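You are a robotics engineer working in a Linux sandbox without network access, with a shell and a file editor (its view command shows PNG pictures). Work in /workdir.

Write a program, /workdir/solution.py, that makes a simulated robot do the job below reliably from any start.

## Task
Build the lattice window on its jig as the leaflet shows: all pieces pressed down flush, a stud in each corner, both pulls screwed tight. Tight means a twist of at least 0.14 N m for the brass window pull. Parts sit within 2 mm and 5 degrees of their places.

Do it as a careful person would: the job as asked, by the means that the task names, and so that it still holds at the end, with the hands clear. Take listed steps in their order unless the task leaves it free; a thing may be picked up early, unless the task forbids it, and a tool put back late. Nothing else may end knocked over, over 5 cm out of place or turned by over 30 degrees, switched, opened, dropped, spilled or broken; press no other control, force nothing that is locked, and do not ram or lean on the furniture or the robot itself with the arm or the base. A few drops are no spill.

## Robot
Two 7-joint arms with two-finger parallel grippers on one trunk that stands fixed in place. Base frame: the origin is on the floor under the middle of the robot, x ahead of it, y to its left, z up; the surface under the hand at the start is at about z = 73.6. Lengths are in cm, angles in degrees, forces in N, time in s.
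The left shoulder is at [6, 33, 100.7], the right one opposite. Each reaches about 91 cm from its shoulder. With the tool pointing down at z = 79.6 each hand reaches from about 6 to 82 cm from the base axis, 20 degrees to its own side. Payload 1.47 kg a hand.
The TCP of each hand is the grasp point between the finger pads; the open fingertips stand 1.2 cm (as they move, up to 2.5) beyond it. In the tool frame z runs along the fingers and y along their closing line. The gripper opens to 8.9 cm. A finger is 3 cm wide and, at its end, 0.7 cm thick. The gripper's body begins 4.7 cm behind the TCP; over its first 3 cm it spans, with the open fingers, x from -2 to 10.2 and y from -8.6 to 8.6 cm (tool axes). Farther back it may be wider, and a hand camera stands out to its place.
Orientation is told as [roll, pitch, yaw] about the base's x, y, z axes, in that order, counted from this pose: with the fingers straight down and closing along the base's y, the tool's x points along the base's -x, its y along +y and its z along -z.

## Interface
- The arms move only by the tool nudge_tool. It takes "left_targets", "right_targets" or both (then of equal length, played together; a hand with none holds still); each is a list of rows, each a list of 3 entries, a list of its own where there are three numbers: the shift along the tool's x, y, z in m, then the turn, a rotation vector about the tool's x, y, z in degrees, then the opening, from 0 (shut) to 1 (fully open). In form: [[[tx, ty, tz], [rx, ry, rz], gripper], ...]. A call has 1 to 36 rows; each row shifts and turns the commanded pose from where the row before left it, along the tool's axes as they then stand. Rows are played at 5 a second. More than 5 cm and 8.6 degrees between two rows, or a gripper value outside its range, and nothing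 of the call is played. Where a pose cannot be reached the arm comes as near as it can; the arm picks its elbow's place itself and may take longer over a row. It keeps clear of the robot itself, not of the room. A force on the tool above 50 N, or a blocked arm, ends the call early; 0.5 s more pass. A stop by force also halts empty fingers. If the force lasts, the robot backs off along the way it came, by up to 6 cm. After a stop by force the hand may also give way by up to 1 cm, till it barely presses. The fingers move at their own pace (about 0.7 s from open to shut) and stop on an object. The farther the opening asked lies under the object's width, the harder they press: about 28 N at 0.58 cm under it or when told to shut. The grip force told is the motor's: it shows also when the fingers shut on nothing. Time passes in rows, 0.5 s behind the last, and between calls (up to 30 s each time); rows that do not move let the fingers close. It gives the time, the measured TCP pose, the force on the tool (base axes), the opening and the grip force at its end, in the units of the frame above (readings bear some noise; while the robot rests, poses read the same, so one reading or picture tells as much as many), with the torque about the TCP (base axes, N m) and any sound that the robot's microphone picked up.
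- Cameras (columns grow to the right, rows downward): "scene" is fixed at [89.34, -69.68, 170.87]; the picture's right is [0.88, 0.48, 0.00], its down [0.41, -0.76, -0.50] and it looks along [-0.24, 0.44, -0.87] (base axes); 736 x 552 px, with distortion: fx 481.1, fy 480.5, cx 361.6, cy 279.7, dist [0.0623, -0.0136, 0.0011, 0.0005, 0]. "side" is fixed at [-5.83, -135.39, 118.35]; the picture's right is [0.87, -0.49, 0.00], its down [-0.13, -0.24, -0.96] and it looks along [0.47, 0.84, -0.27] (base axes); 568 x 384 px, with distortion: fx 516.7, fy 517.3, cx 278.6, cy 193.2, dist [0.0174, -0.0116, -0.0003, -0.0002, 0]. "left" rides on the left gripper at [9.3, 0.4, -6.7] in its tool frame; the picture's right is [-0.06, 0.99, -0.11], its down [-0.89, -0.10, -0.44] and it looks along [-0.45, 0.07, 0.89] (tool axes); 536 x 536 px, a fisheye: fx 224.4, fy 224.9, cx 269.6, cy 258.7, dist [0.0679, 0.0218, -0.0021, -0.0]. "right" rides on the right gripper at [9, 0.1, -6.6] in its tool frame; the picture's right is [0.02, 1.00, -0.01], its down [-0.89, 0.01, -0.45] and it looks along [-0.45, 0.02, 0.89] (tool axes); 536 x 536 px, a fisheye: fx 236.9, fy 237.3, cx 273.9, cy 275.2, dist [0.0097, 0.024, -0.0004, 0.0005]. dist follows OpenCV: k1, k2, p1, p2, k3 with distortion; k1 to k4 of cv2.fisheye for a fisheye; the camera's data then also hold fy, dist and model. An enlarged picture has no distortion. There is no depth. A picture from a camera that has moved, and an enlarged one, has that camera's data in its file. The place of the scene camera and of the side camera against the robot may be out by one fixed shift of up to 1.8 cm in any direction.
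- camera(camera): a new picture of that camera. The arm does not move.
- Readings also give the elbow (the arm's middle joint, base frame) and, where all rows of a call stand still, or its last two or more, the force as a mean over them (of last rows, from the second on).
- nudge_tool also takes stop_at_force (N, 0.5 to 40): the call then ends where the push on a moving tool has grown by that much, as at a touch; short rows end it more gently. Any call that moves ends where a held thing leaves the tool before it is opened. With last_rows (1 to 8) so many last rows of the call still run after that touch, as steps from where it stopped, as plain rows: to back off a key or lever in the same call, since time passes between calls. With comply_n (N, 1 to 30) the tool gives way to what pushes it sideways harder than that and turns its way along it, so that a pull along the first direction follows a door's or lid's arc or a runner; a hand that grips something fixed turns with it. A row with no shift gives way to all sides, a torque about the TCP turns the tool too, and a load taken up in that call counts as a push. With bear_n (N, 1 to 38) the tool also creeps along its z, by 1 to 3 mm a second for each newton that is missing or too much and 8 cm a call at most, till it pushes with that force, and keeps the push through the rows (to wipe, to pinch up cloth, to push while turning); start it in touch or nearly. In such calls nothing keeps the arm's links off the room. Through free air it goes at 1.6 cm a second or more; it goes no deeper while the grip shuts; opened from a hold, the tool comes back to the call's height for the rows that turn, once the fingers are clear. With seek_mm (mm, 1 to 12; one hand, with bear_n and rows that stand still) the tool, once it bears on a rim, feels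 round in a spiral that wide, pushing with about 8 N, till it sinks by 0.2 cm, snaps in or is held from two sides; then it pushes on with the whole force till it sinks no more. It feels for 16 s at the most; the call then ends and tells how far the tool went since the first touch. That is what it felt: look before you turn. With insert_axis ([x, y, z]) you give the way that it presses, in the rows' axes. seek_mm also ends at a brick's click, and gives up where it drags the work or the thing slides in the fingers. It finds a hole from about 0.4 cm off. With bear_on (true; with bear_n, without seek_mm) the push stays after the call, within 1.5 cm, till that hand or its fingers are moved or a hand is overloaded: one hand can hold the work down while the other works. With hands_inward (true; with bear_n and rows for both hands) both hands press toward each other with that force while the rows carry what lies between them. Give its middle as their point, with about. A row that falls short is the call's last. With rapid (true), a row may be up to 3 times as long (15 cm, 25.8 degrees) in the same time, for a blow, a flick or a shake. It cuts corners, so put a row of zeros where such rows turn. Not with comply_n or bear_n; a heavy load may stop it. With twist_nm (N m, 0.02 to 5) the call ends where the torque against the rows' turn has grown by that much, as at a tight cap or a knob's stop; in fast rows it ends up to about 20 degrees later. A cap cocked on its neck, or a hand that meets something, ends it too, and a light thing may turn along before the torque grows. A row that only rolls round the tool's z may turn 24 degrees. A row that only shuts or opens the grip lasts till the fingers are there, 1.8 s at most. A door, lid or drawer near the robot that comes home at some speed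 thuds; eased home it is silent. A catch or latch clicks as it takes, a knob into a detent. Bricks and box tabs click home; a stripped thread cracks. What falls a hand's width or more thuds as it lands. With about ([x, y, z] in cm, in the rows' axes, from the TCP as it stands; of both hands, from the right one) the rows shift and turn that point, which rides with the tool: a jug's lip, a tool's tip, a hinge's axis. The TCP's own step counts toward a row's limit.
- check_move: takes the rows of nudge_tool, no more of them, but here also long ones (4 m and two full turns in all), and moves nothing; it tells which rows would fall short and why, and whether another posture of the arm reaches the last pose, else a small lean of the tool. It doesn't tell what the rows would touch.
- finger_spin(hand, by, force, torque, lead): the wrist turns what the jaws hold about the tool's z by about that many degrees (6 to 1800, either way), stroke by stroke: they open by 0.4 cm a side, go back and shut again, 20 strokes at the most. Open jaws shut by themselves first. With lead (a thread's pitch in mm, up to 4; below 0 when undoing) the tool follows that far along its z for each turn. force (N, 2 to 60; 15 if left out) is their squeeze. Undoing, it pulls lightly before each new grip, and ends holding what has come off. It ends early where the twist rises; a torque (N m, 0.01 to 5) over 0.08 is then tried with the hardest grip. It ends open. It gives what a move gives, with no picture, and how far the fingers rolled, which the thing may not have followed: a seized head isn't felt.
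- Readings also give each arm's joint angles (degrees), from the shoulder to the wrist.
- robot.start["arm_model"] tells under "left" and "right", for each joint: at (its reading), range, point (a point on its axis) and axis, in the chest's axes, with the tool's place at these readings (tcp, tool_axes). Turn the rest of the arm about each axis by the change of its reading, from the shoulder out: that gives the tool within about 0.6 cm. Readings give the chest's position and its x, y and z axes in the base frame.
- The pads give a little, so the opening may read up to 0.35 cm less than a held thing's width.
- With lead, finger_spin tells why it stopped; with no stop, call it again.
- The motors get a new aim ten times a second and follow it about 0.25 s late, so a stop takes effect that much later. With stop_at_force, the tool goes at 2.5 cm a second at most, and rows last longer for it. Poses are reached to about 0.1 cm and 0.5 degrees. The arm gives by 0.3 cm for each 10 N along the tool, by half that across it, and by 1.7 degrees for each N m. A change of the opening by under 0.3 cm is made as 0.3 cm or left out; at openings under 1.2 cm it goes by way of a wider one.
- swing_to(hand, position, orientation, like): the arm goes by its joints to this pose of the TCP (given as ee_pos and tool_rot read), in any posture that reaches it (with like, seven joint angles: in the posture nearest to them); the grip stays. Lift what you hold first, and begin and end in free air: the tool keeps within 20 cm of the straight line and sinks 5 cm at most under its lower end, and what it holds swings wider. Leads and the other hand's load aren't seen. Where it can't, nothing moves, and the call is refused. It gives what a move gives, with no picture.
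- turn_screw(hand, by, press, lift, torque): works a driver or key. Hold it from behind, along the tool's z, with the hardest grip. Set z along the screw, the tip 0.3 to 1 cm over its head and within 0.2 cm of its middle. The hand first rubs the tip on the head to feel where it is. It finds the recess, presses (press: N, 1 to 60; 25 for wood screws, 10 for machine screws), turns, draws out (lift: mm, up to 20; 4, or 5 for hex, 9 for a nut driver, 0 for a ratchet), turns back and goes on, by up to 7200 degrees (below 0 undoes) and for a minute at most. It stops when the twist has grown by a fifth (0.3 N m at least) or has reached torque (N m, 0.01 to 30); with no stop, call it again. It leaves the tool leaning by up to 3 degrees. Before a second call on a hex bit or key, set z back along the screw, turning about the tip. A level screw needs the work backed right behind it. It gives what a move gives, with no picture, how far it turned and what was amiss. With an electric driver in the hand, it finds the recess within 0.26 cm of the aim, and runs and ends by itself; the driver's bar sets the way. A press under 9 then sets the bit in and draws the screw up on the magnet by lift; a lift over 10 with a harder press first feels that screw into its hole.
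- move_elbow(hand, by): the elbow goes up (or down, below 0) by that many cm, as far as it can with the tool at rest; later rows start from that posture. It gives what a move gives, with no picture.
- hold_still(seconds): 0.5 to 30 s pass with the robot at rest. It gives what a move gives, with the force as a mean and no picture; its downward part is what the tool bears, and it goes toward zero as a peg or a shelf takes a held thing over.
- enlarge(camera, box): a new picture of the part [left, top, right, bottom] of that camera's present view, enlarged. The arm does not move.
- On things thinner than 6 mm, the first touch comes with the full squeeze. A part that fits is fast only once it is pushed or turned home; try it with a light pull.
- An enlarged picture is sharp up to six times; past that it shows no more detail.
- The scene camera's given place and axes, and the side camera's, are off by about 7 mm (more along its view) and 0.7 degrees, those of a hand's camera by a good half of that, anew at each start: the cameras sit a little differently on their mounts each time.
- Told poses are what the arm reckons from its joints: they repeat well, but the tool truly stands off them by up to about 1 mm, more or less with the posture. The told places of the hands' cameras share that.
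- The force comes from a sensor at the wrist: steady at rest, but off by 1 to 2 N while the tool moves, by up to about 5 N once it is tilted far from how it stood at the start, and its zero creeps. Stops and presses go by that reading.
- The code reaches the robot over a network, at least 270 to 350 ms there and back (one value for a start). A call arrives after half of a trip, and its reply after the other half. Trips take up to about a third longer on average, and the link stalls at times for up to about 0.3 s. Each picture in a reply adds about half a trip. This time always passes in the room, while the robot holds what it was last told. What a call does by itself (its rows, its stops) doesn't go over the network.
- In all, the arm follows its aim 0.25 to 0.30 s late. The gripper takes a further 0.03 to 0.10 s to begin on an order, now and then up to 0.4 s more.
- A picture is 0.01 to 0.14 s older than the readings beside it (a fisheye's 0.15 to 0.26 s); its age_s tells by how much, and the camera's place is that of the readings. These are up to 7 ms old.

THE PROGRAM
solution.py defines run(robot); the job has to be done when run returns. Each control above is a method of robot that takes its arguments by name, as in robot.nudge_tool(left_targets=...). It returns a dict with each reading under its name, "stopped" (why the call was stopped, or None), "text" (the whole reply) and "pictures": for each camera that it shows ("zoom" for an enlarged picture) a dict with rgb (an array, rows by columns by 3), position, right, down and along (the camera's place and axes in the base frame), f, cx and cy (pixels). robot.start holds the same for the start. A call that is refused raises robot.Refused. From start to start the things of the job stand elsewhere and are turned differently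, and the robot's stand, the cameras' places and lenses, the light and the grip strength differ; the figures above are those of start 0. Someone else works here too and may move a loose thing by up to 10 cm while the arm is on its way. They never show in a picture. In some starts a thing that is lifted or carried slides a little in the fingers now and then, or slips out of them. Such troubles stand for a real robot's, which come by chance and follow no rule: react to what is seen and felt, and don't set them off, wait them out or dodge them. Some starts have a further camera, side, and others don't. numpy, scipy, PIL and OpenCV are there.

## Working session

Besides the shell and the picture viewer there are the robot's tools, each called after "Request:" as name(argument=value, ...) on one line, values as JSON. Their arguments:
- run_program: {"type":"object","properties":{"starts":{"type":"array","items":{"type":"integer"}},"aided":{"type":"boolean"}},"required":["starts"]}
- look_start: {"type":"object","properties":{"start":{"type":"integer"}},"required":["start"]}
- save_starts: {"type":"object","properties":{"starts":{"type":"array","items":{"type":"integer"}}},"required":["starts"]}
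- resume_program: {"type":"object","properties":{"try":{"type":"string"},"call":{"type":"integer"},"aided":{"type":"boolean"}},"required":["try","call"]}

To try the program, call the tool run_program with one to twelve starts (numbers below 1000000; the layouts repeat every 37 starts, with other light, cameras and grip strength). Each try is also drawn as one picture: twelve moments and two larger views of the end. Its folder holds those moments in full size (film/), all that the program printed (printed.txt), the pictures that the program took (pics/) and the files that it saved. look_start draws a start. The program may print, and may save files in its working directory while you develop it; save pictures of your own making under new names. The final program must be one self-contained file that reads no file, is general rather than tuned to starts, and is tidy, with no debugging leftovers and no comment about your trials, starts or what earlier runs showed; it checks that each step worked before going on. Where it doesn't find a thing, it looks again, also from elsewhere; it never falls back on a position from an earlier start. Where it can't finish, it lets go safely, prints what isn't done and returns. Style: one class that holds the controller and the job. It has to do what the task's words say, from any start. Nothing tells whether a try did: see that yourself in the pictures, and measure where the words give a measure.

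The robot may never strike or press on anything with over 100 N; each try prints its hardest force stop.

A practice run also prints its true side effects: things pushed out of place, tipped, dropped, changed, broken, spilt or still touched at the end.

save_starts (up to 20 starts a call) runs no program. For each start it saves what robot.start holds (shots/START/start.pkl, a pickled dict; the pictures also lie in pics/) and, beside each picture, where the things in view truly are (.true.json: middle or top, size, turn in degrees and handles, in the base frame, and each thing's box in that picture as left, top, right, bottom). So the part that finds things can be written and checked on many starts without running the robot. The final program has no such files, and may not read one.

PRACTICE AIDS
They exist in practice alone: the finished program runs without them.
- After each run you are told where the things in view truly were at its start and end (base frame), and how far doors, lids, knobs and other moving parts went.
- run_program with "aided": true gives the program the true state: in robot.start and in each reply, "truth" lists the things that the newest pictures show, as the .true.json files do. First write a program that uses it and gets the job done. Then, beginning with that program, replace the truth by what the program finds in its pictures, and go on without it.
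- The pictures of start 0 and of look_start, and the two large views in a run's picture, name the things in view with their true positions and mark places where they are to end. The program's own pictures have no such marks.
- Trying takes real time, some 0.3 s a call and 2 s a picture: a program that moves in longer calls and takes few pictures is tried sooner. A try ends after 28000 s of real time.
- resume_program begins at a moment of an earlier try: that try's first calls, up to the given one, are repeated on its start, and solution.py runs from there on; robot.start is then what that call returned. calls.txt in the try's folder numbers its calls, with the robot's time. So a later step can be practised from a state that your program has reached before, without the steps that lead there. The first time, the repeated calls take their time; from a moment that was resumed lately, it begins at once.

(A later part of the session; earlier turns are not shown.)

Request:
run_program(starts=[175,176,177,178,179,180,181,182,183,184,185,186])

```text
start 175: the program ran to its end; ended at 1613 s after 768 calls; force stops 0; side effects: none; picture: runs/069_start175/film.png
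truly, at the start (base frame, cm): long frame piece middle [52.5, 14.9, 75.9], turned -1.0 degrees; long frame piece middle [54.6, 19.4, 75.9], turned 1.0 degrees; long lattice bar middle [53.3, 23.5, 75.9], turned -2.0 degrees; long lattice bar middle [60.8, -40.6, 75.9], turned -175.0 degrees; long lattice bar middle [64.2, -56.6, 75.9], turned 20.0 degrees; short frame piece middle [52.9, 28.9, 75.9], turned -179.0 degrees; short frame piece middle [62.2, -46.6, 75.9], turned -169.0 degrees; short lattice bar middle [56.7, -32.5, 75.9], turned 1.0 degrees; short lattice bar middle [63.6, -25.1, 75.9], turned 3.0 degrees; short lattice bar middle [69.8, 41.9, 75.9], turned 16.0 degrees; short lattice bar middle [59.8, -51.7, 75.9], turned 8.0 degrees; short lattice bar middle [56.6, -37.5, 75.9], turned -176.0 degrees; iron corner stud middle [35.8, 2.5, 76.4], turned -13.0 degrees; iron corner stud middle [42.7, -14.3, 76.4], turned 178.0 degrees; iron corner stud middle [45.2, -25.1, 76.4], turned 10.0 degrees; iron corner stud middle [46.1, 9.5, 76.4], turned -97.0 degrees
truly, at the end (base frame, cm): long frame piece middle [68.3, -5.9, 77.1], turned -87.0 degrees; long frame piece middle [48.8, -7.0, 77.1], turned -86.0 degrees; long lattice bar middle [54.0, -6.7, 77.1], turned -87.0 degrees; long lattice bar middle [58.6, -6.5, 77.1], turned -87.0 degrees; long lattice bar middle [63.1, -6.2, 77.1], turned 93.0 degrees; short frame piece middle [57.7, 7.3, 77.1], turned -177.0 degrees; short frame piece middle [59.4, -20.3, 77.1], turned -177.0 degrees; short lattice bar middle [58.5, -6.5, 77.1], turned 3.0 degrees; short lattice bar middle [58.3, -2.1, 77.1], turned 3.0 degrees; short lattice bar middle [58.0, 2.3, 77.1], turned 3.0 degrees; short lattice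 bar middle [59.1, -15.3, 77.1], turned 3.0 degrees; short lattice bar middle [58.8, -10.9, 77.1], turned -177.0 degrees; iron corner stud middle [67.5, 7.9, 77.8], turned 3.0 degrees; iron corner stud middle [69.2, -19.7, 77.8], turned 68.0 degrees; iron corner stud middle [49.6, -20.8, 77.8], turned 14.0 degrees; iron corner stud middle [48.0, 6.7, 77.8], turned -62.0 degrees
A pull was turned up to a twist of 0.47 N m.
A pull was turned up to a twist of 0.26 N m.
The window is built.

start 176: the program ran to its end; ended at 1738 s after 799 calls; force stops 1, the hardest at 50 N; side effects: none; picture: runs/069_start176/film.png
truly, at the start (base frame, cm): long frame piece middle [52.2, 17.5, 74.5], turned 12.0 degrees; long frame piece middle [57.0, -50.5, 74.5], turned -177.0 degrees; long lattice bar middle [73.6, -66.1, 74.5], turned -135.0 degrees; long lattice bar middle [57.5, 25.4, 74.5], turned 1.0 degrees; long lattice bar middle [57.9, 29.5, 74.5], turned -2.0 degrees; short frame piece middle [61.4, -31.6, 74.5], turned -7.0 degrees; short frame piece middle [59.8, -37.8, 74.5], turned -4.0 degrees; short lattice bar middle [57.0, -42.0, 74.5], turned 0.0 degrees; short lattice bar middle [64.4, -45.4, 74.5], turned 179.0 degrees; short lattice bar middle [58.2, 34.5, 74.5], turned -1.0 degrees; short lattice bar middle [59.9, -54.7, 74.5], turned 7.0 degrees; short lattice bar middle [58.0, 7.7, 74.5], turned -6.0 degrees; iron corner stud middle [38.6, -12.8, 75.0], turned 30.0 degrees; iron corner stud middle [46.8, -9.3, 75.0], turned -48.0 degrees; iron corner stud middle [39.2, 7.4, 75.0], turned -159.0 degrees; iron corner stud middle [47.3, -26.3, 74.3], turned -159.0 degrees
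truly, at the end (base frame, cm): long frame piece middle [50.9, -10.8, 75.7], turned 90.0 degrees; long frame piece middle [70.5, -10.7, 75.7], turned -90.0 degrees; long lattice bar middle [65.3, -10.8, 75.7], turned -90.0 degrees; long lattice bar middle [56.1, -10.8, 75.7], turned -90.0 degrees; long lattice bar middle [60.7, -10.8, 75.7], turned -90.0 degrees; short frame piece middle [60.6, 3.0, 75.7], turned 0.0 degrees; short frame piece middle [60.7, -24.6, 75.7], turned 0.0 degrees; short lattice bar middle [60.6, -10.8, 75.7], turned 0.0 degrees; short lattice bar middle [60.7, -15.2, 75.7], turned -180.0 degrees; short lattice bar middle [60.6, -2.0, 75.7], turned 0.0 degrees; short lattice bar middle [60.7, -19.6, 75.7], turned 0.0 degrees; short lattice bar middle [60.6, -6.4, 75.7], turned -180.0 degrees; iron corner stud middle [50.8, 3.0, 76.4], turned 63.0 degrees; iron corner stud middle [70.5, -24.6, 76.4], turned -44.0 degrees; iron corner stud middle [50.9, -24.5, 76.4], turned -177.0 degrees; iron corner stud middle [70.5, 3.0, 76.4], turned -177.0 degrees
A move for part 16 failed; looking at everything again.
A move for part 16 failed; looking at everything again.
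A pull was turned up to a twist of 0.40 N m.
A pull was turned up to a twist of 0.44 N m.
The window is built.

start 177: the program ran to its end; ended at 1789 s after 849 calls; force stops 0; side effects: none; picture: runs/069_start177/film.png
truly, at the start (base frame, cm): long frame piece middle [60.3, 26.9, 75.3], turned 6.0 degrees; long frame piece middle [63.7, 31.8, 75.3], turned 6.0 degrees; long lattice bar middle [63.5, -33.2, 75.3], turned -179.0 degrees; long lattice bar middle [60.5, 37.4, 75.3], turned 2.0 degrees; long lattice bar middle [54.9, 42.0, 75.3], turned 12.0 degrees; short frame piece middle [59.9, -17.1, 75.3], turned -3.0 degrees; short frame piece middle [68.0, -24.1, 75.3], turned 11.0 degrees; short lattice bar middle [41.4, -25.7, 75.3], turned 95.0 degrees; short lattice bar middle [58.3, -29.4, 75.3], turned 2.0 degrees; short lattice bar middle [66.8, 50.4, 75.3], turned -164.0 degrees; short lattice bar middle [66.7, -38.7, 75.3], turned 6.0 degrees; short lattice bar middle [59.0, -47.7, 75.3], turned 14.0 degrees; iron corner stud middle [44.9, 31.1, 75.9], turned 53.0 degrees; iron corner stud middle [50.7, 17.1, 75.9], turned 28.0 degrees; iron corner stud middle [41.9, 24.3, 75.9], turned -70.0 degrees; iron corner stud middle [50.9, -1.9, 75.9], turned 10.0 degrees
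truly, at the end (base frame, cm): long frame piece middle [54.0, 5.5, 76.5], turned -89.0 degrees; long frame piece middle [73.6, 5.7, 76.5], turned -89.0 degrees; long lattice bar middle [63.8, 5.6, 76.5], turned -89.0 degrees; long lattice bar middle [68.4, 5.7, 76.5], turned -89.0 degrees; long lattice bar middle [59.2, 5.6, 76.5], turned -89.0 degrees; short frame piece middle [63.7, 19.4, 76.5], turned 1.0 degrees; short frame piece middle [64.0, -8.2, 76.5], turned 0.0 degrees; short lattice bar middle [63.8, 10.0, 76.5], turned -179.0 degrees; short lattice bar middle [63.8, 5.6, 76.5], turned 1.0 degrees; short lattice bar middle [63.7, 14.4, 76.5], turned -179.0 degrees; short lattice bar middle [63.9, 1.2, 76.5], turned 1.0 degrees; short lattice bar middle [63.9, -3.2, 76.5], turned 1.0 degrees; iron corner stud middle [73.5, 19.5, 77.3], turned 38.0 degrees; iron corner stud middle [54.2, -8.2, 77.3], turned -17.0 degrees; iron corner stud middle [53.9, 19.3, 77.3], turned -73.0 degrees; iron corner stud middle [73.8, -8.1, 77.3], turned -81.0 degrees
A move for part 1 failed; looking at everything again.
A pull was turned up to a twist of 0.27 N m.
A pull was turned up to a twist of 0.34 N m.
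The window is built.

start 178: the program ran to its end; ended at 1524 s after 715 calls; force stops 0; side effects: none; picture: runs/069_start178/film.png
truly, at the start (base frame, cm): long frame piece middle [63.1, 12.7, 75.1], turned -10.0 degrees; long frame piece middle [65.3, 18.5, 75.1], turned -5.0 degrees; long lattice bar middle [62.5, 22.7, 75.1], turned -6.0 degrees; long lattice bar middle [51.2, -66.8, 75.1], turned -14.0 degrees; long lattice bar middle [59.7, 32.3, 75.1], turned 6.0 degrees; short frame piece middle [59.8, -27.0, 75.1], turned -6.0 degrees; short frame piece middle [67.4, -54.3, 75.1], turned 9.0 degrees; short lattice bar middle [58.6, -39.1, 75.1], turned 173.0 degrees; short lattice bar middle [57.6, -43.8, 75.1], turned -13.0 degrees; short lattice bar middle [39.9, -44.0, 75.1], turned 76.0 degrees; short lattice bar middle [62.5, 26.6, 75.1], turned -8.0 degrees; short lattice bar middle [58.5, -33.4, 75.1], turned 179.0 degrees; iron corner stud middle [41.8, -5.4, 75.6], turned -121.0 degrees; iron corner stud middle [49.0, -9.6, 75.6], turned -69.0 degrees; iron corner stud middle [45.2, -28.2, 75.6], turned -6.0 degrees; iron corner stud middle [40.3, -25.4, 75.6], turned 95.0 degrees
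truly, at the end (base frame, cm): long frame piece middle [72.6, -8.6, 76.3], turned 85.0 degrees; long frame piece middle [53.1, -6.9, 76.3], turned -95.0 degrees; long lattice bar middle [62.9, -7.7, 76.3], turned -95.0 degrees; long lattice bar middle [67.4, -8.1, 76.3], turned 85.0 degrees; long lattice bar middle [58.3, -7.3, 76.3], turned -95.0 degrees; short frame piece middle [64.1, 6.0, 76.3], turned -5.0 degrees; short frame piece middle [61.7, -21.5, 76.3], turned -5.0 degrees; short lattice bar middle [62.8, -7.7, 76.3], turned 175.0 degrees; short lattice bar middle [62.5, -12.1, 76.3], turned -5.0 degrees; short lattice bar middle [62.1, -16.5, 76.3], turned 175.0 degrees; short lattice bar middle [63.6, 1.1, 76.3], turned -5.0 degrees; short lattice bar middle [63.2, -3.3, 76.3], turned 175.0 degrees; iron corner stud middle [73.8, 5.1, 77.0], turned -139.0 degrees; iron corner stud middle [51.9, -20.6, 77.0], turned -50.0 degrees; iron corner stud middle [71.5, -22.3, 77.0], turned 3.0 degrees; iron corner stud middle [54.3, 6.9, 77.0], turned 112.0 degrees
A pull was turned up to a twist of 0.42 N m.
A pull was turned up to a twist of 0.24 N m.
The window is built.

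start 179: the program ran to its end; ended at 1786 s after 863 calls; force stops 0; side effects: none; picture: runs/069_start179/film.png
truly, at the start (base frame, cm): long frame piece middle [54.2, 31.3, 75.2], turned -176.0 degrees; long frame piece middle [60.4, 23.5, 75.2], turned 180.0 degrees; long lattice bar middle [48.2, -50.9, 75.2], turned -179.0 degrees; long lattice bar middle [56.5, 20.2, 75.2], turned 180.0 degrees; long lattice bar middle [65.0, 38.6, 75.2], turned 167.0 degrees; short frame piece middle [53.8, -25.9, 75.2], turned 0.0 degrees; short frame piece middle [51.2, -32.9, 75.2], turned 2.0 degrees; short lattice bar middle [59.9, -38.1, 75.2], turned -8.0 degrees; short lattice bar middle [53.4, -41.7, 75.2], turned 0.0 degrees; short lattice bar middle [52.3, -46.6, 75.2], turned 2.0 degrees; short lattice bar middle [54.6, 15.9, 75.2], turned 3.0 degrees; short lattice bar middle [45.2, -61.9, 75.2], turned 150.0 degrees; iron corner stud middle [38.8, 17.7, 75.8], turned 71.0 degrees; iron corner stud middle [38.2, 13.7, 75.8], turned 9.0 degrees; iron corner stud middle [57.1, 13.5, 75.8], turned 43.0 degrees; iron corner stud middle [34.3, -12.6, 75.8], turned 167.0 degrees
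truly, at the end (base frame, cm): long frame piece middle [48.5, -6.0, 76.4], turned 86.0 degrees; long frame piece middle [68.0, -7.4, 76.4], turned 86.0 degrees; long lattice bar middle [53.7, -6.3, 76.4], turned -94.0 degrees; long lattice bar middle [58.3, -6.7, 76.4], turned 86.0 degrees; long lattice bar middle [62.8, -7.0, 76.4], turned 86.0 degrees; short frame piece middle [59.3, 7.1, 76.4], turned -4.0 degrees; short frame piece middle [57.3, -20.4, 76.4], turned -4.0 degrees; short lattice bar middle [58.6, -2.3, 76.4], turned -4.0 degrees; short lattice bar middle [58.2, -6.7, 76.4], turned -4.0 degrees; short lattice bar middle [57.9, -11.0, 76.4], turned -4.0 degrees; short lattice bar middle [58.9, 2.1, 76.4], turned 176.0 degrees; short lattice bar middle [57.6, -15.4, 76.4], turned 176.0 degrees; iron corner stud middle [69.0, 6.4, 77.2], turned 77.0 degrees; iron corner stud middle [67.1, -21.1, 77.2], turned -33.0 degrees; iron corner stud middle [47.5, -19.7, 77.2], turned 25.0 degrees; iron corner stud middle [49.5, 7.8, 77.2], turned -178.0 degrees
A pull was turned up to a twist of 0.53 N m.
A pull was turned up to a twist of 0.40 N m.
The window is built.

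start 180: the program ran to its end; ended at 1629 s after 783 calls; force stops 0; side effects: none; picture: runs/069_start180/film.png
truly, at the start (base frame, cm): long frame piece middle [61.3, 38.8, 75.0], turned 5.0 degrees; long frame piece middle [59.9, 17.6, 75.0], turned 4.0 degrees; long lattice bar middle [64.2, -55.8, 75.0], turned 178.0 degrees; long lattice bar middle [54.9, 29.5, 75.0], turned -3.0 degrees; long lattice bar middle [76.1, -61.7, 75.0], turned 27.0 degrees; short frame piece middle [56.4, -28.7, 75.0], turned 2.0 degrees; short frame piece middle [59.1, -48.4, 75.0], turned 2.0 degrees; short lattice bar middle [57.4, -39.4, 75.0], turned 1.0 degrees; short lattice bar middle [61.4, -43.8, 75.0], turned 3.0 degrees; short lattice bar middle [59.9, -35.7, 75.0], turned 1.0 degrees; short lattice bar middle [57.8, 12.3, 75.0], turned 14.0 degrees; short lattice bar middle [61.1, 23.6, 75.0], turned 178.0 degrees; iron corner stud middle [45.2, -25.1, 75.6], turned 30.0 degrees; iron corner stud middle [41.5, 10.2, 75.6], turned -100.0 degrees; iron corner stud middle [51.1, -22.9, 75.6], turned -174.0 degrees; iron corner stud middle [44.3, -32.4, 75.6], turned -64.0 degrees
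truly, at the end (base frame, cm): long frame piece middle [54.4, -8.0, 76.2], turned -88.0 degrees; long frame piece middle [74.0, -7.4, 76.2], turned 92.0 degrees; long lattice bar middle [64.2, -7.7, 76.2], turned 92.0 degrees; long lattice bar middle [59.6, -7.9, 76.2], turned -88.0 degrees; long lattice bar middle [68.8, -7.6, 76.2], turned 92.0 degrees; short frame piece middle [63.7, 6.0, 76.2], turned 2.0 degrees; short frame piece middle [64.6, -21.5, 76.2], turned 2.0 degrees; short lattice bar middle [64.3, -12.1, 76.2], turned 2.0 degrees; short lattice bar middle [64.5, -16.5, 76.2], turned 2.0 degrees; short lattice bar middle [64.2, -7.7, 76.2], turned 2.0 degrees; short lattice bar middle [64.0, -3.3, 76.2], turned 2.0 degrees; short lattice bar middle [63.9, 1.0, 76.2], turned -178.0 degrees; iron corner stud middle [74.4, -21.2, 77.0], turned -24.0 degrees; iron corner stud middle [53.9, 5.7, 77.0], turned -101.0 degrees; iron corner stud middle [73.5, 6.4, 77.0], turned -132.0 degrees; iron corner stud middle [54.8, -21.8, 77.0], turned -45.0 degrees
A pull was turned up to a twist of 0.53 N m.
A pull was turned up to a twist of 0.35 N m.
The window is built.

start 181: the program ran to its end; ended at 1705 s after 759 calls; force stops 0; side effects: none; picture: runs/069_start181/film.png
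truly, at the start (base frame, cm): long frame piece middle [62.6, 15.0, 75.4], turned 1.0 degrees; long frame piece middle [59.8, 26.0, 75.4], turned 4.0 degrees; long lattice bar middle [63.0, 19.7, 75.4], turned -4.0 degrees; long lattice bar middle [54.1, 33.0, 75.4], turned 12.0 degrees; long lattice bar middle [75.0, -64.1, 75.4], turned -157.0 degrees; short frame piece middle [45.9, -38.9, 75.4], turned 99.0 degrees; short frame piece middle [69.7, -56.6, 75.4], turned -151.0 degrees; short lattice bar middle [67.3, -37.3, 75.4], turned -7.0 degrees; short lattice bar middle [63.0, -27.0, 75.4], turned -3.0 degrees; short lattice bar middle [64.6, -46.1, 75.4], turned 18.0 degrees; short lattice bar middle [56.3, 48.2, 75.4], turned 150.0 degrees; short lattice bar middle [63.3, -30.5, 75.4], turned -180.0 degrees; iron corner stud middle [41.1, -9.0, 76.0], turned -113.0 degrees; iron corner stud middle [52.0, -21.3, 76.0], turned 47.0 degrees; iron corner stud middle [45.8, -23.4, 76.0], turned -151.0 degrees; iron corner stud middle [39.8, 5.0, 76.0], turned 50.0 degrees
truly, at the end (base frame, cm): long frame piece middle [73.4, -4.3, 76.6], turned 94.0 degrees; long frame piece middle [53.8, -5.6, 76.6], turned -86.0 degrees; long lattice bar middle [63.6, -4.9, 76.6], turned -86.0 degrees; long lattice bar middle [59.0, -5.2, 76.6], turned -86.0 degrees; long lattice bar middle [68.2, -4.6, 76.6], turned -86.0 degrees; short frame piece middle [62.7, 8.8, 76.6], turned -176.0 degrees; short frame piece middle [64.6, -18.7, 76.6], turned -176.0 degrees; short lattice bar middle [63.9, -9.3, 76.6], turned 4.0 degrees; short lattice bar middle [63.3, -0.5, 76.6], turned 4.0 degrees; short lattice bar middle [64.2, -13.7, 76.6], turned 4.0 degrees; short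 lattice bar middle [63.0, 3.8, 76.6], turned -176.0 degrees; short lattice bar middle [63.6, -4.9, 76.6], turned -176.0 degrees; iron corner stud middle [52.9, 8.2, 77.4], turned -113.0 degrees; iron corner stud middle [72.5, 9.5, 77.4], turned 48.0 degrees; iron corner stud middle [74.4, -18.0, 77.4], turned 174.0 degrees; iron corner stud middle [54.8, -19.3, 77.4], turned 26.0 degrees
A move for part 3 failed; looking at everything again.
A pull was turned up to a twist of 0.22 N m.
A pull was turned up to a twist of 0.23 N m.
The window is built.

start 182: the program ran to its end; ended at 1785 s after 862 calls; force stops 0; side effects: none; picture: runs/069_start182/film.png
truly, at the start (base frame, cm): long frame piece middle [59.4, 7.2, 74.1], turned -6.0 degrees; long frame piece middle [59.3, 30.2, 74.1], turned -2.0 degrees; long lattice bar middle [51.5, -40.6, 74.1], turned 3.0 degrees; long lattice bar middle [58.6, 23.7, 74.1], turned -180.0 degrees; long lattice bar middle [49.8, -50.8, 74.1], turned 167.0 degrees; short frame piece middle [51.4, -36.1, 74.1], turned 0.0 degrees; short frame piece middle [50.5, -73.9, 74.1], turned -2.0 degrees; short lattice bar middle [53.3, -45.9, 74.1], turned 2.0 degrees; short lattice bar middle [58.1, 13.2, 74.1], turned -19.0 degrees; short lattice bar middle [42.9, -55.0, 74.1], turned -14.0 degrees; short lattice bar middle [68.4, 15.9, 74.1], turned -17.0 degrees; short lattice bar middle [63.4, -69.6, 74.1], turned 179.0 degrees; iron corner stud middle [42.6, 19.1, 74.7], turned 100.0 degrees; iron corner stud middle [40.8, 14.9, 74.7], turned -19.0 degrees; iron corner stud middle [54.3, -32.7, 74.0], turned -3.0 degrees; iron corner stud middle [35.9, -34.8, 74.7], turned 82.0 degrees
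truly, at the end (base frame, cm): long frame piece middle [68.7, -16.1, 75.3], turned -96.0 degrees; long frame piece middle [49.2, -14.1, 75.3], turned -96.0 degrees; long lattice bar middle [63.5, -15.6, 75.3], turned 84.0 degrees; long lattice bar middle [54.3, -14.7, 75.3], turned 84.0 degrees; long lattice bar middle [58.9, -15.2, 75.3], turned -96.0 degrees; short frame piece middle [60.3, -1.4, 75.3], turned -6.0 degrees; short frame piece middle [57.6, -28.9, 75.3], turned -6.0 degrees; short lattice bar middle [58.9, -15.1, 75.3], turned -6.0 degrees; short lattice bar middle [59.4, -10.8, 75.3], turned 174.0 degrees; short lattice bar middle [58.5, -19.5, 75.3], turned -6.0 degrees; short lattice bar middle [59.8, -6.4, 75.3], turned -6.0 degrees; short lattice bar middle [58.1, -23.9, 75.3], turned 174.0 degrees; iron corner stud middle [70.1, -2.4, 76.1], turned 72.0 degrees; iron corner stud middle [50.6, -0.4, 76.1], turned 6.0 degrees; iron corner stud middle [67.3, -29.9, 76.1], turned -15.0 degrees; iron corner stud middle [47.8, -27.8, 76.1], turned 93.0 degrees
A pull was turned up to a twist of 0.28 N m.
A pull was turned up to a twist of 0.35 N m.
The window is built.

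start 183: the program ran to its end; ended at 2524 s after 1164 calls; force stops 1, the hardest at 56 N; side effects: none; picture: runs/069_start183/film.png
truly, at the start (base frame, cm): long frame piece middle [66.4, 18.7, 74.8], turned 3.0 degrees; long frame piece middle [65.8, 33.7, 74.8], turned -165.0 degrees; long lattice bar middle [80.2, -51.7, 74.8], turned 164.0 degrees; long lattice bar middle [62.9, -45.0, 74.8], turned -179.0 degrees; long lattice bar middle [62.2, -40.3, 74.8], turned 178.0 degrees; short frame piece middle [61.4, -63.5, 74.8], turned 35.0 degrees; short frame piece middle [70.2, 43.3, 74.8], turned 34.0 degrees; short lattice bar middle [68.9, -31.6, 74.8], turned 11.0 degrees; short lattice bar middle [76.9, 29.3, 74.8], turned -173.0 degrees; short lattice bar middle [64.9, -27.4, 74.8], turned -164.0 degrees; short lattice bar middle [65.1, 23.6, 74.8], turned 0.0 degrees; short lattice bar middle [67.0, -22.0, 74.8], turned -176.0 degrees; iron corner stud middle [54.8, -13.4, 75.4], turned -16.0 degrees; iron corner stud middle [54.2, 5.6, 75.4], turned 65.0 degrees; iron corner stud middle [52.5, -36.0, 75.4], turned 112.0 degrees; iron corner stud middle [56.8, -1.2, 75.2], turned -75.0 degrees
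truly, at the end (base frame, cm): long frame piece middle [79.6, -2.4, 76.0], turned 91.0 degrees; long frame piece middle [60.0, -2.7, 76.0], turned 91.0 degrees; long lattice bar middle [74.4, -2.5, 76.0], turned -89.0 degrees; long lattice bar middle [69.5, -2.6, 76.2], turned -89.0 degrees; long lattice bar middle [65.2, -2.6, 76.0], turned -89.0 degrees; short frame piece middle [69.6, 11.2, 76.8], turned -179.0 degrees; short frame piece middle [69.7, 17.3, 74.8], turned 3.0 degrees; short lattice bar middle [68.9, -31.6, 74.8], turned 11.0 degrees; short lattice bar middle [76.9, 29.3, 74.8], turned -173.0 degrees; short lattice bar middle [64.9, -27.4, 74.8], turned -164.0 degrees; short lattice bar middle [65.1, 23.6, 74.8], turned 0.0 degrees; short lattice bar middle [67.0, -22.0, 74.8], turned -176.0 degrees; iron corner stud middle [54.8, -13.4, 75.4], turned -16.0 degrees; iron corner stud middle [54.2, 5.6, 75.4], turned 65.0 degrees; iron corner stud middle [52.5, -36.0, 75.4], turned 112.0 degrees; iron corner stud middle [56.8, -1.2, 75.2], turned -75.0 degrees
A move for part 2 failed; looking at everything again.
A move for part 4 failed; looking at everything again.
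A move for part 6 failed; looking at everything again.
A move for part 6 failed; looking at everything again.
A move for part 6 failed; looking at everything again.
A move for part 6 failed; looking at everything again.
A move for part 6 failed; looking at everything again.
A move for part 6 failed; looking at everything again.
A move for part 6 failed; looking at everything again.
A move for part 6 failed; looking at everything again.
A move for part 6 failed; looking at everything again.
Not built in: 2 x short frame piece, 5 x short lattice bar, 4 x stud, 2 x pull.

start 184: the program ran to its end; ended at 1913 s after 862 calls; force stops 0; side effects: none; picture: runs/069_start184/film.png
truly, at the start (base frame, cm): long frame piece middle [70.1, -51.9, 75.0], turned -173.0 degrees; long frame piece middle [68.8, -61.9, 75.0], turned 16.0 degrees; long lattice bar middle [75.4, 27.3, 75.0], turned -9.0 degrees; long lattice bar middle [73.9, 33.9, 75.0], turned -11.0 degrees; long lattice bar middle [75.3, 22.2, 75.0], turned 178.0 degrees; short frame piece middle [70.9, -22.3, 75.0], turned -1.0 degrees; short frame piece middle [74.0, -28.1, 75.0], turned -9.0 degrees; short lattice bar middle [55.3, -29.4, 75.0], turned -84.0 degrees; short lattice bar middle [77.1, -35.5, 75.0], turned -19.0 degrees; short lattice bar middle [79.7, -44.2, 75.0], turned -1.0 degrees; short lattice bar middle [74.3, 45.3, 75.0], turned -7.0 degrees; short lattice bar middle [68.4, 17.9, 75.0], turned 3.0 degrees; iron corner stud middle [78.1, 37.8, 75.6], turned -52.0 degrees; iron corner stud middle [52.3, -6.5, 75.6], turned -108.0 degrees; iron corner stud middle [58.8, -18.3, 75.6], turned -31.0 degrees; iron corner stud middle [53.5, 12.1, 75.6], turned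 135.0 degrees
truly, at the end (base frame, cm): long frame piece middle [85.3, -3.5, 76.2], turned -95.0 degrees; long frame piece middle [65.7, -1.8, 76.2], turned 85.0 degrees; long lattice bar middle [75.5, -2.7, 76.2], turned -95.0 degrees; long lattice bar middle [70.9, -2.2, 76.2], turned -95.0 degrees; long lattice bar middle [80.1, -3.1, 76.2], turned 85.0 degrees; short frame piece middle [76.7, 11.1, 76.2], turned -5.0 degrees; short frame piece middle [74.3, -16.4, 76.2], turned -5.0 degrees; short lattice bar middle [75.5, -2.7, 76.2], turned -5.0 degrees; short lattice bar middle [74.7, -11.4, 76.2], turned -5.0 degrees; short lattice bar middle [75.1, -7.0, 76.2], turned -5.0 degrees; short lattice bar middle [76.2, 6.1, 76.2], turned -5.0 degrees; short lattice bar middle [75.8, 1.7, 76.2], turned -5.0 degrees; iron corner stud middle [86.5, 10.2, 77.0], turned -84.0 degrees; iron corner stud middle [66.9, 11.9, 77.0], turned -68.0 degrees; iron corner stud middle [64.5, -15.5, 77.0], turned -122.0 degrees; iron corner stud middle [84.1, -17.2, 77.0], turned 58.0 degrees
A move for part 14 failed; looking at everything again.
A pull was turned up to a twist of 0.39 N m.
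A pull was turned up to a twist of 0.38 N m.
The window is built.

start 185: the program ran to its end; ended at 3232 s after 1827 calls; force stops 0; side effects: lw stud on the floor; picture: runs/069_start185/film.png
truly, at the start (base frame, cm): long frame piece middle [65.6, 11.3, 74.8], turned -6.0 degrees; long frame piece middle [67.2, 15.2, 74.8], turned -6.0 degrees; long lattice bar middle [75.3, 23.7, 74.8], turned -1.0 degrees; long lattice bar middle [60.8, -48.8, 74.8], turned -2.0 degrees; long lattice bar middle [63.2, -40.3, 74.8], turned 172.0 degrees; short frame piece middle [58.6, -64.2, 74.8], turned -165.0 degrees; short frame piece middle [68.5, -35.3, 74.8], turned 174.0 degrees; short lattice bar middle [75.0, 35.7, 74.8], turned 163.0 degrees; short lattice bar middle [62.3, -45.0, 74.8], turned 2.0 degrees; short lattice bar middle [66.9, -30.1, 74.8], turned 168.0 degrees; short lattice bar middle [52.3, -54.7, 74.8], turned 11.0 degrees; short lattice bar middle [66.2, 31.5, 74.8], turned -4.0 degrees; iron corner stud middle [44.4, -12.6, 75.4], turned 21.0 degrees; iron corner stud middle [47.0, -26.4, 75.4], turned 175.0 degrees; iron corner stud middle [53.5, -27.9, 75.4], turned 179.0 degrees; iron corner stud middle [53.4, -32.6, 75.4], turned -83.0 degrees
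truly, at the end (base frame, cm): long frame piece middle [76.4, -10.6, 76.0], turned 84.0 degrees; long frame piece middle [56.9, -8.7, 76.0], turned -96.0 degrees; long lattice bar middle [62.1, -9.2, 76.0], turned -96.0 degrees; long lattice bar middle [66.6, -9.7, 76.0], turned 84.0 degrees; long lattice bar middle [71.2, -10.1, 76.0], turned -96.0 degrees; short frame piece middle [65.3, -23.4, 76.0], turned 174.0 degrees; short frame piece middle [68.0, 4.1, 76.0], turned 175.0 degrees; short lattice bar middle [67.5, -0.9, 76.0], turned 174.0 degrees; short lattice bar middle [66.2, -14.0, 76.0], turned -6.0 degrees; short lattice bar middle [66.6, -9.7, 76.0], turned 174.0 degrees; short lattice bar middle [65.8, -18.4, 76.0], turned -6.0 degrees; short lattice bar middle [67.1, -5.3, 76.0], turned -6.0 degrees; iron corner stud middle [51.7, -9.2, 0.7], turned -103.0 degrees; iron corner stud middle [58.2, 5.0, 76.8], turned -176.0 degrees; iron corner stud middle [75.0, -24.4, 76.8], turned 163.0 degrees; iron corner stud middle [55.5, -22.4, 76.8], turned -53.0 degrees
A move for part 4 failed; looking at everything again.
A move for part 7 failed; looking at everything again.
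A move for part 16 failed; looking at everything again.
A move for part 16 failed; looking at everything again.
A move for part 16 failed; looking at everything again.
A move for part 16 failed; looking at everything again.
A move for part 16 failed; looking at everything again.
A move for part 16 failed; looking at everything again.
A move for part 16 failed; looking at everything again.
A move for part 16 failed; looking at everything again.
A move for part 16 failed; looking at everything again.
Not built in: 1 x stud, 2 x pull.

start 186: the program ran to its end; ended at 1653 s after 739 calls; force stops 0; side effects: none; picture: runs/069_start186/film.png
truly, at the start (base frame, cm): long frame piece middle [59.3, -38.2, 75.2], turned 173.0 degrees; long frame piece middle [65.4, 33.7, 75.2], turned -6.0 degrees; long lattice bar middle [56.3, -60.6, 75.2], turned 174.0 degrees; long lattice bar middle [77.0, 16.4, 75.2], turned -11.0 degrees; long lattice bar middle [63.2, 23.7, 75.2], turned -8.0 degrees; short frame piece middle [69.4, 7.5, 75.2], turned -10.0 degrees; short frame piece middle [56.7, -33.1, 75.2], turned 168.0 degrees; short lattice bar middle [56.6, -43.7, 75.2], turned -2.0 degrees; short lattice bar middle [53.2, -69.2, 75.2], turned -155.0 degrees; short lattice bar middle [53.3, -52.3, 75.2], turned -2.0 degrees; short lattice bar middle [59.7, -56.9, 75.2], turned -4.0 degrees; short lattice bar middle [61.2, 14.7, 75.2], turned 172.0 degrees; iron corner stud middle [49.0, 11.2, 75.8], turned -31.0 degrees; iron corner stud middle [47.6, 7.2, 75.8], turned -138.0 degrees; iron corner stud middle [50.9, -12.3, 75.8], turned -134.0 degrees; iron corner stud middle [54.1, -47.6, 75.8], turned -127.0 degrees
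truly, at the end (base frame, cm): long frame piece middle [75.9, -14.8, 76.4], turned -97.0 degrees; long frame piece middle [56.4, -12.4, 76.4], turned -97.0 degrees; long lattice bar middle [70.8, -14.1, 76.4], turned -97.0 degrees; long lattice bar middle [66.2, -13.6, 76.4], turned -97.0 degrees; long lattice bar middle [61.6, -13.0, 76.4], turned -97.0 degrees; short frame piece middle [67.9, 0.1, 76.4], turned -7.0 degrees; short frame piece middle [64.5, -27.3, 76.4], turned 173.0 degrees; short lattice bar middle [66.7, -9.2, 76.4], turned -7.0 degrees; short lattice bar middle [65.1, -22.3, 76.4], turned 173.0 degrees; short lattice bar middle [66.2, -13.6, 76.4], turned -7.0 degrees; short lattice bar middle [65.6, -17.9, 76.4], turned -7.0 degrees; short lattice bar middle [67.2, -4.8, 76.4], turned 173.0 degrees; iron corner stud middle [74.3, -28.4, 77.2], turned -88.0 degrees; iron corner stud middle [54.8, -26.0, 77.2], turned -158.0 degrees; iron corner stud middle [77.6, -1.1, 77.2], turned -106.0 degrees; iron corner stud middle [58.1, 1.3, 77.2], turned -74.0 degrees
A pull was turned up to a twist of 0.23 N m.
A pull was turned up to a twist of 0.25 N m.
The window is built.
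```

View /workdir/runs/069_start183/film.png

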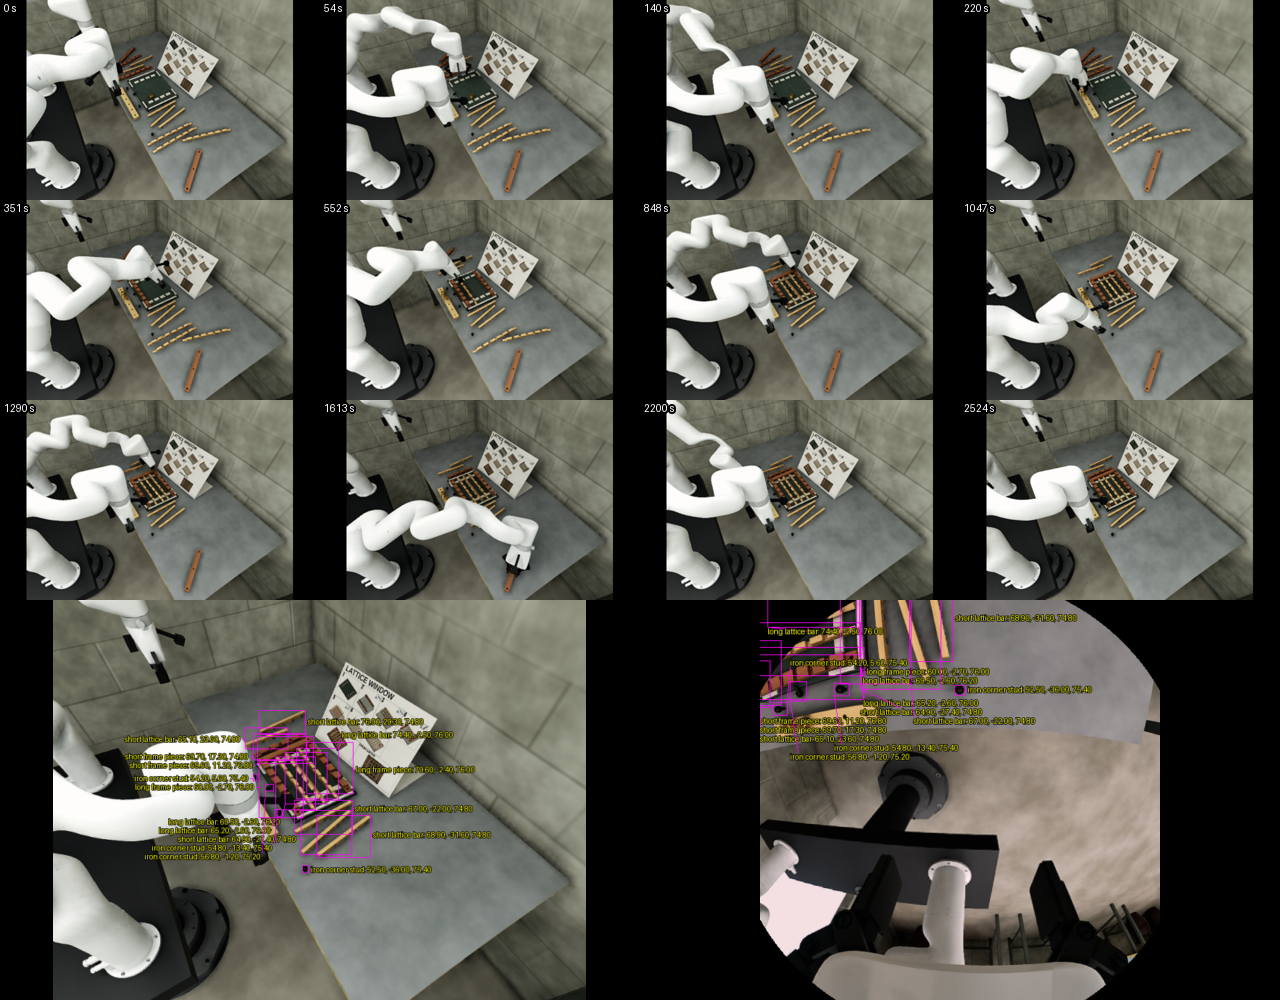

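```bash
cd /workdir && cp solution.py final_069.py && ls runs/069_start183 && ls runs/069_start183/pics | wc -l && head -30 runs/069_start183/calls.txt | cut -c1-260 && wc -l src/*.py && cat t32.py
```

```text
calls.txt
film
film.png
pics
printed.txt
solution.py
654
1 0.2 s camera
2 0.7 s camera
3 6.8 s nudge_tool
4 12.7 s nudge_tool
5 15.7 s nudge_tool
6 16.0 s camera
7 18.2 s nudge_tool
8 18.5 s camera
9 22.0 s nudge_tool
10 22.3 s camera
11 27.8 s nudge_tool
12 28.1 s camera
13 32.7 s nudge_tool
14 37.6 s nudge_tool
15 39.3 s nudge_tool
16 43.3 s nudge_tool
17 46.8 s nudge_tool
18 48.3 s nudge_tool
19 48.6 s camera
20 53.5 s nudge_tool
21 53.8 s camera
22 59.3 s nudge_tool
23 59.6 s camera
24 62.8 s nudge_tool
25 67.7 s nudge_tool
26 69.4 s nudge_tool
27 71.6 s nudge_tool
28 71.9 s enlarge
29 74.4 s nudge_tool
30 74.7 s enlarge
   103 src/a_geometry.py
   114 src/b_models.py
   183 src/c_vision.py
   409 src/d_finding.py
    92 src/e_room.py
   431 src/f_control.py
   417 src/g_pieces.py
   246 src/h_small.py
   142 src/i_job.py
  2137 total
from dev import *
run='runs/066_start27'
fs=sorted(glob.glob(run+'/pics/*.png'),key=lambda f:int(os.path.basename(f).split('_')[0]))
calls=[l.split() for l in open(run+'/calls.txt') if 'camera' in l or 'enlarge' in l]
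fs=[f for f in fs if not os.path.basename(f).startswith('000')]
print(len(fs),len(calls))
P=np.array([47.85,6.75,78.2]); ims=[]
for f,c in list(zip(fs[::-1],calls[::-1]))[:50][::-1]:
    v=make_view(loadpic(f)); px=project(v,P); n=v.clear.shape[0]
    if 15<px[0]<n-15 and 15<px[1]<n-15 and norm(P-v.pose[:3,3])<33:
        im=crop(v,P,3.2,size=200); cv2.putText(im,c[0]+'@'+c[1],(3,14),0,0.5,(0,255,255),1); ims.append(im)
show(ims,7)
```

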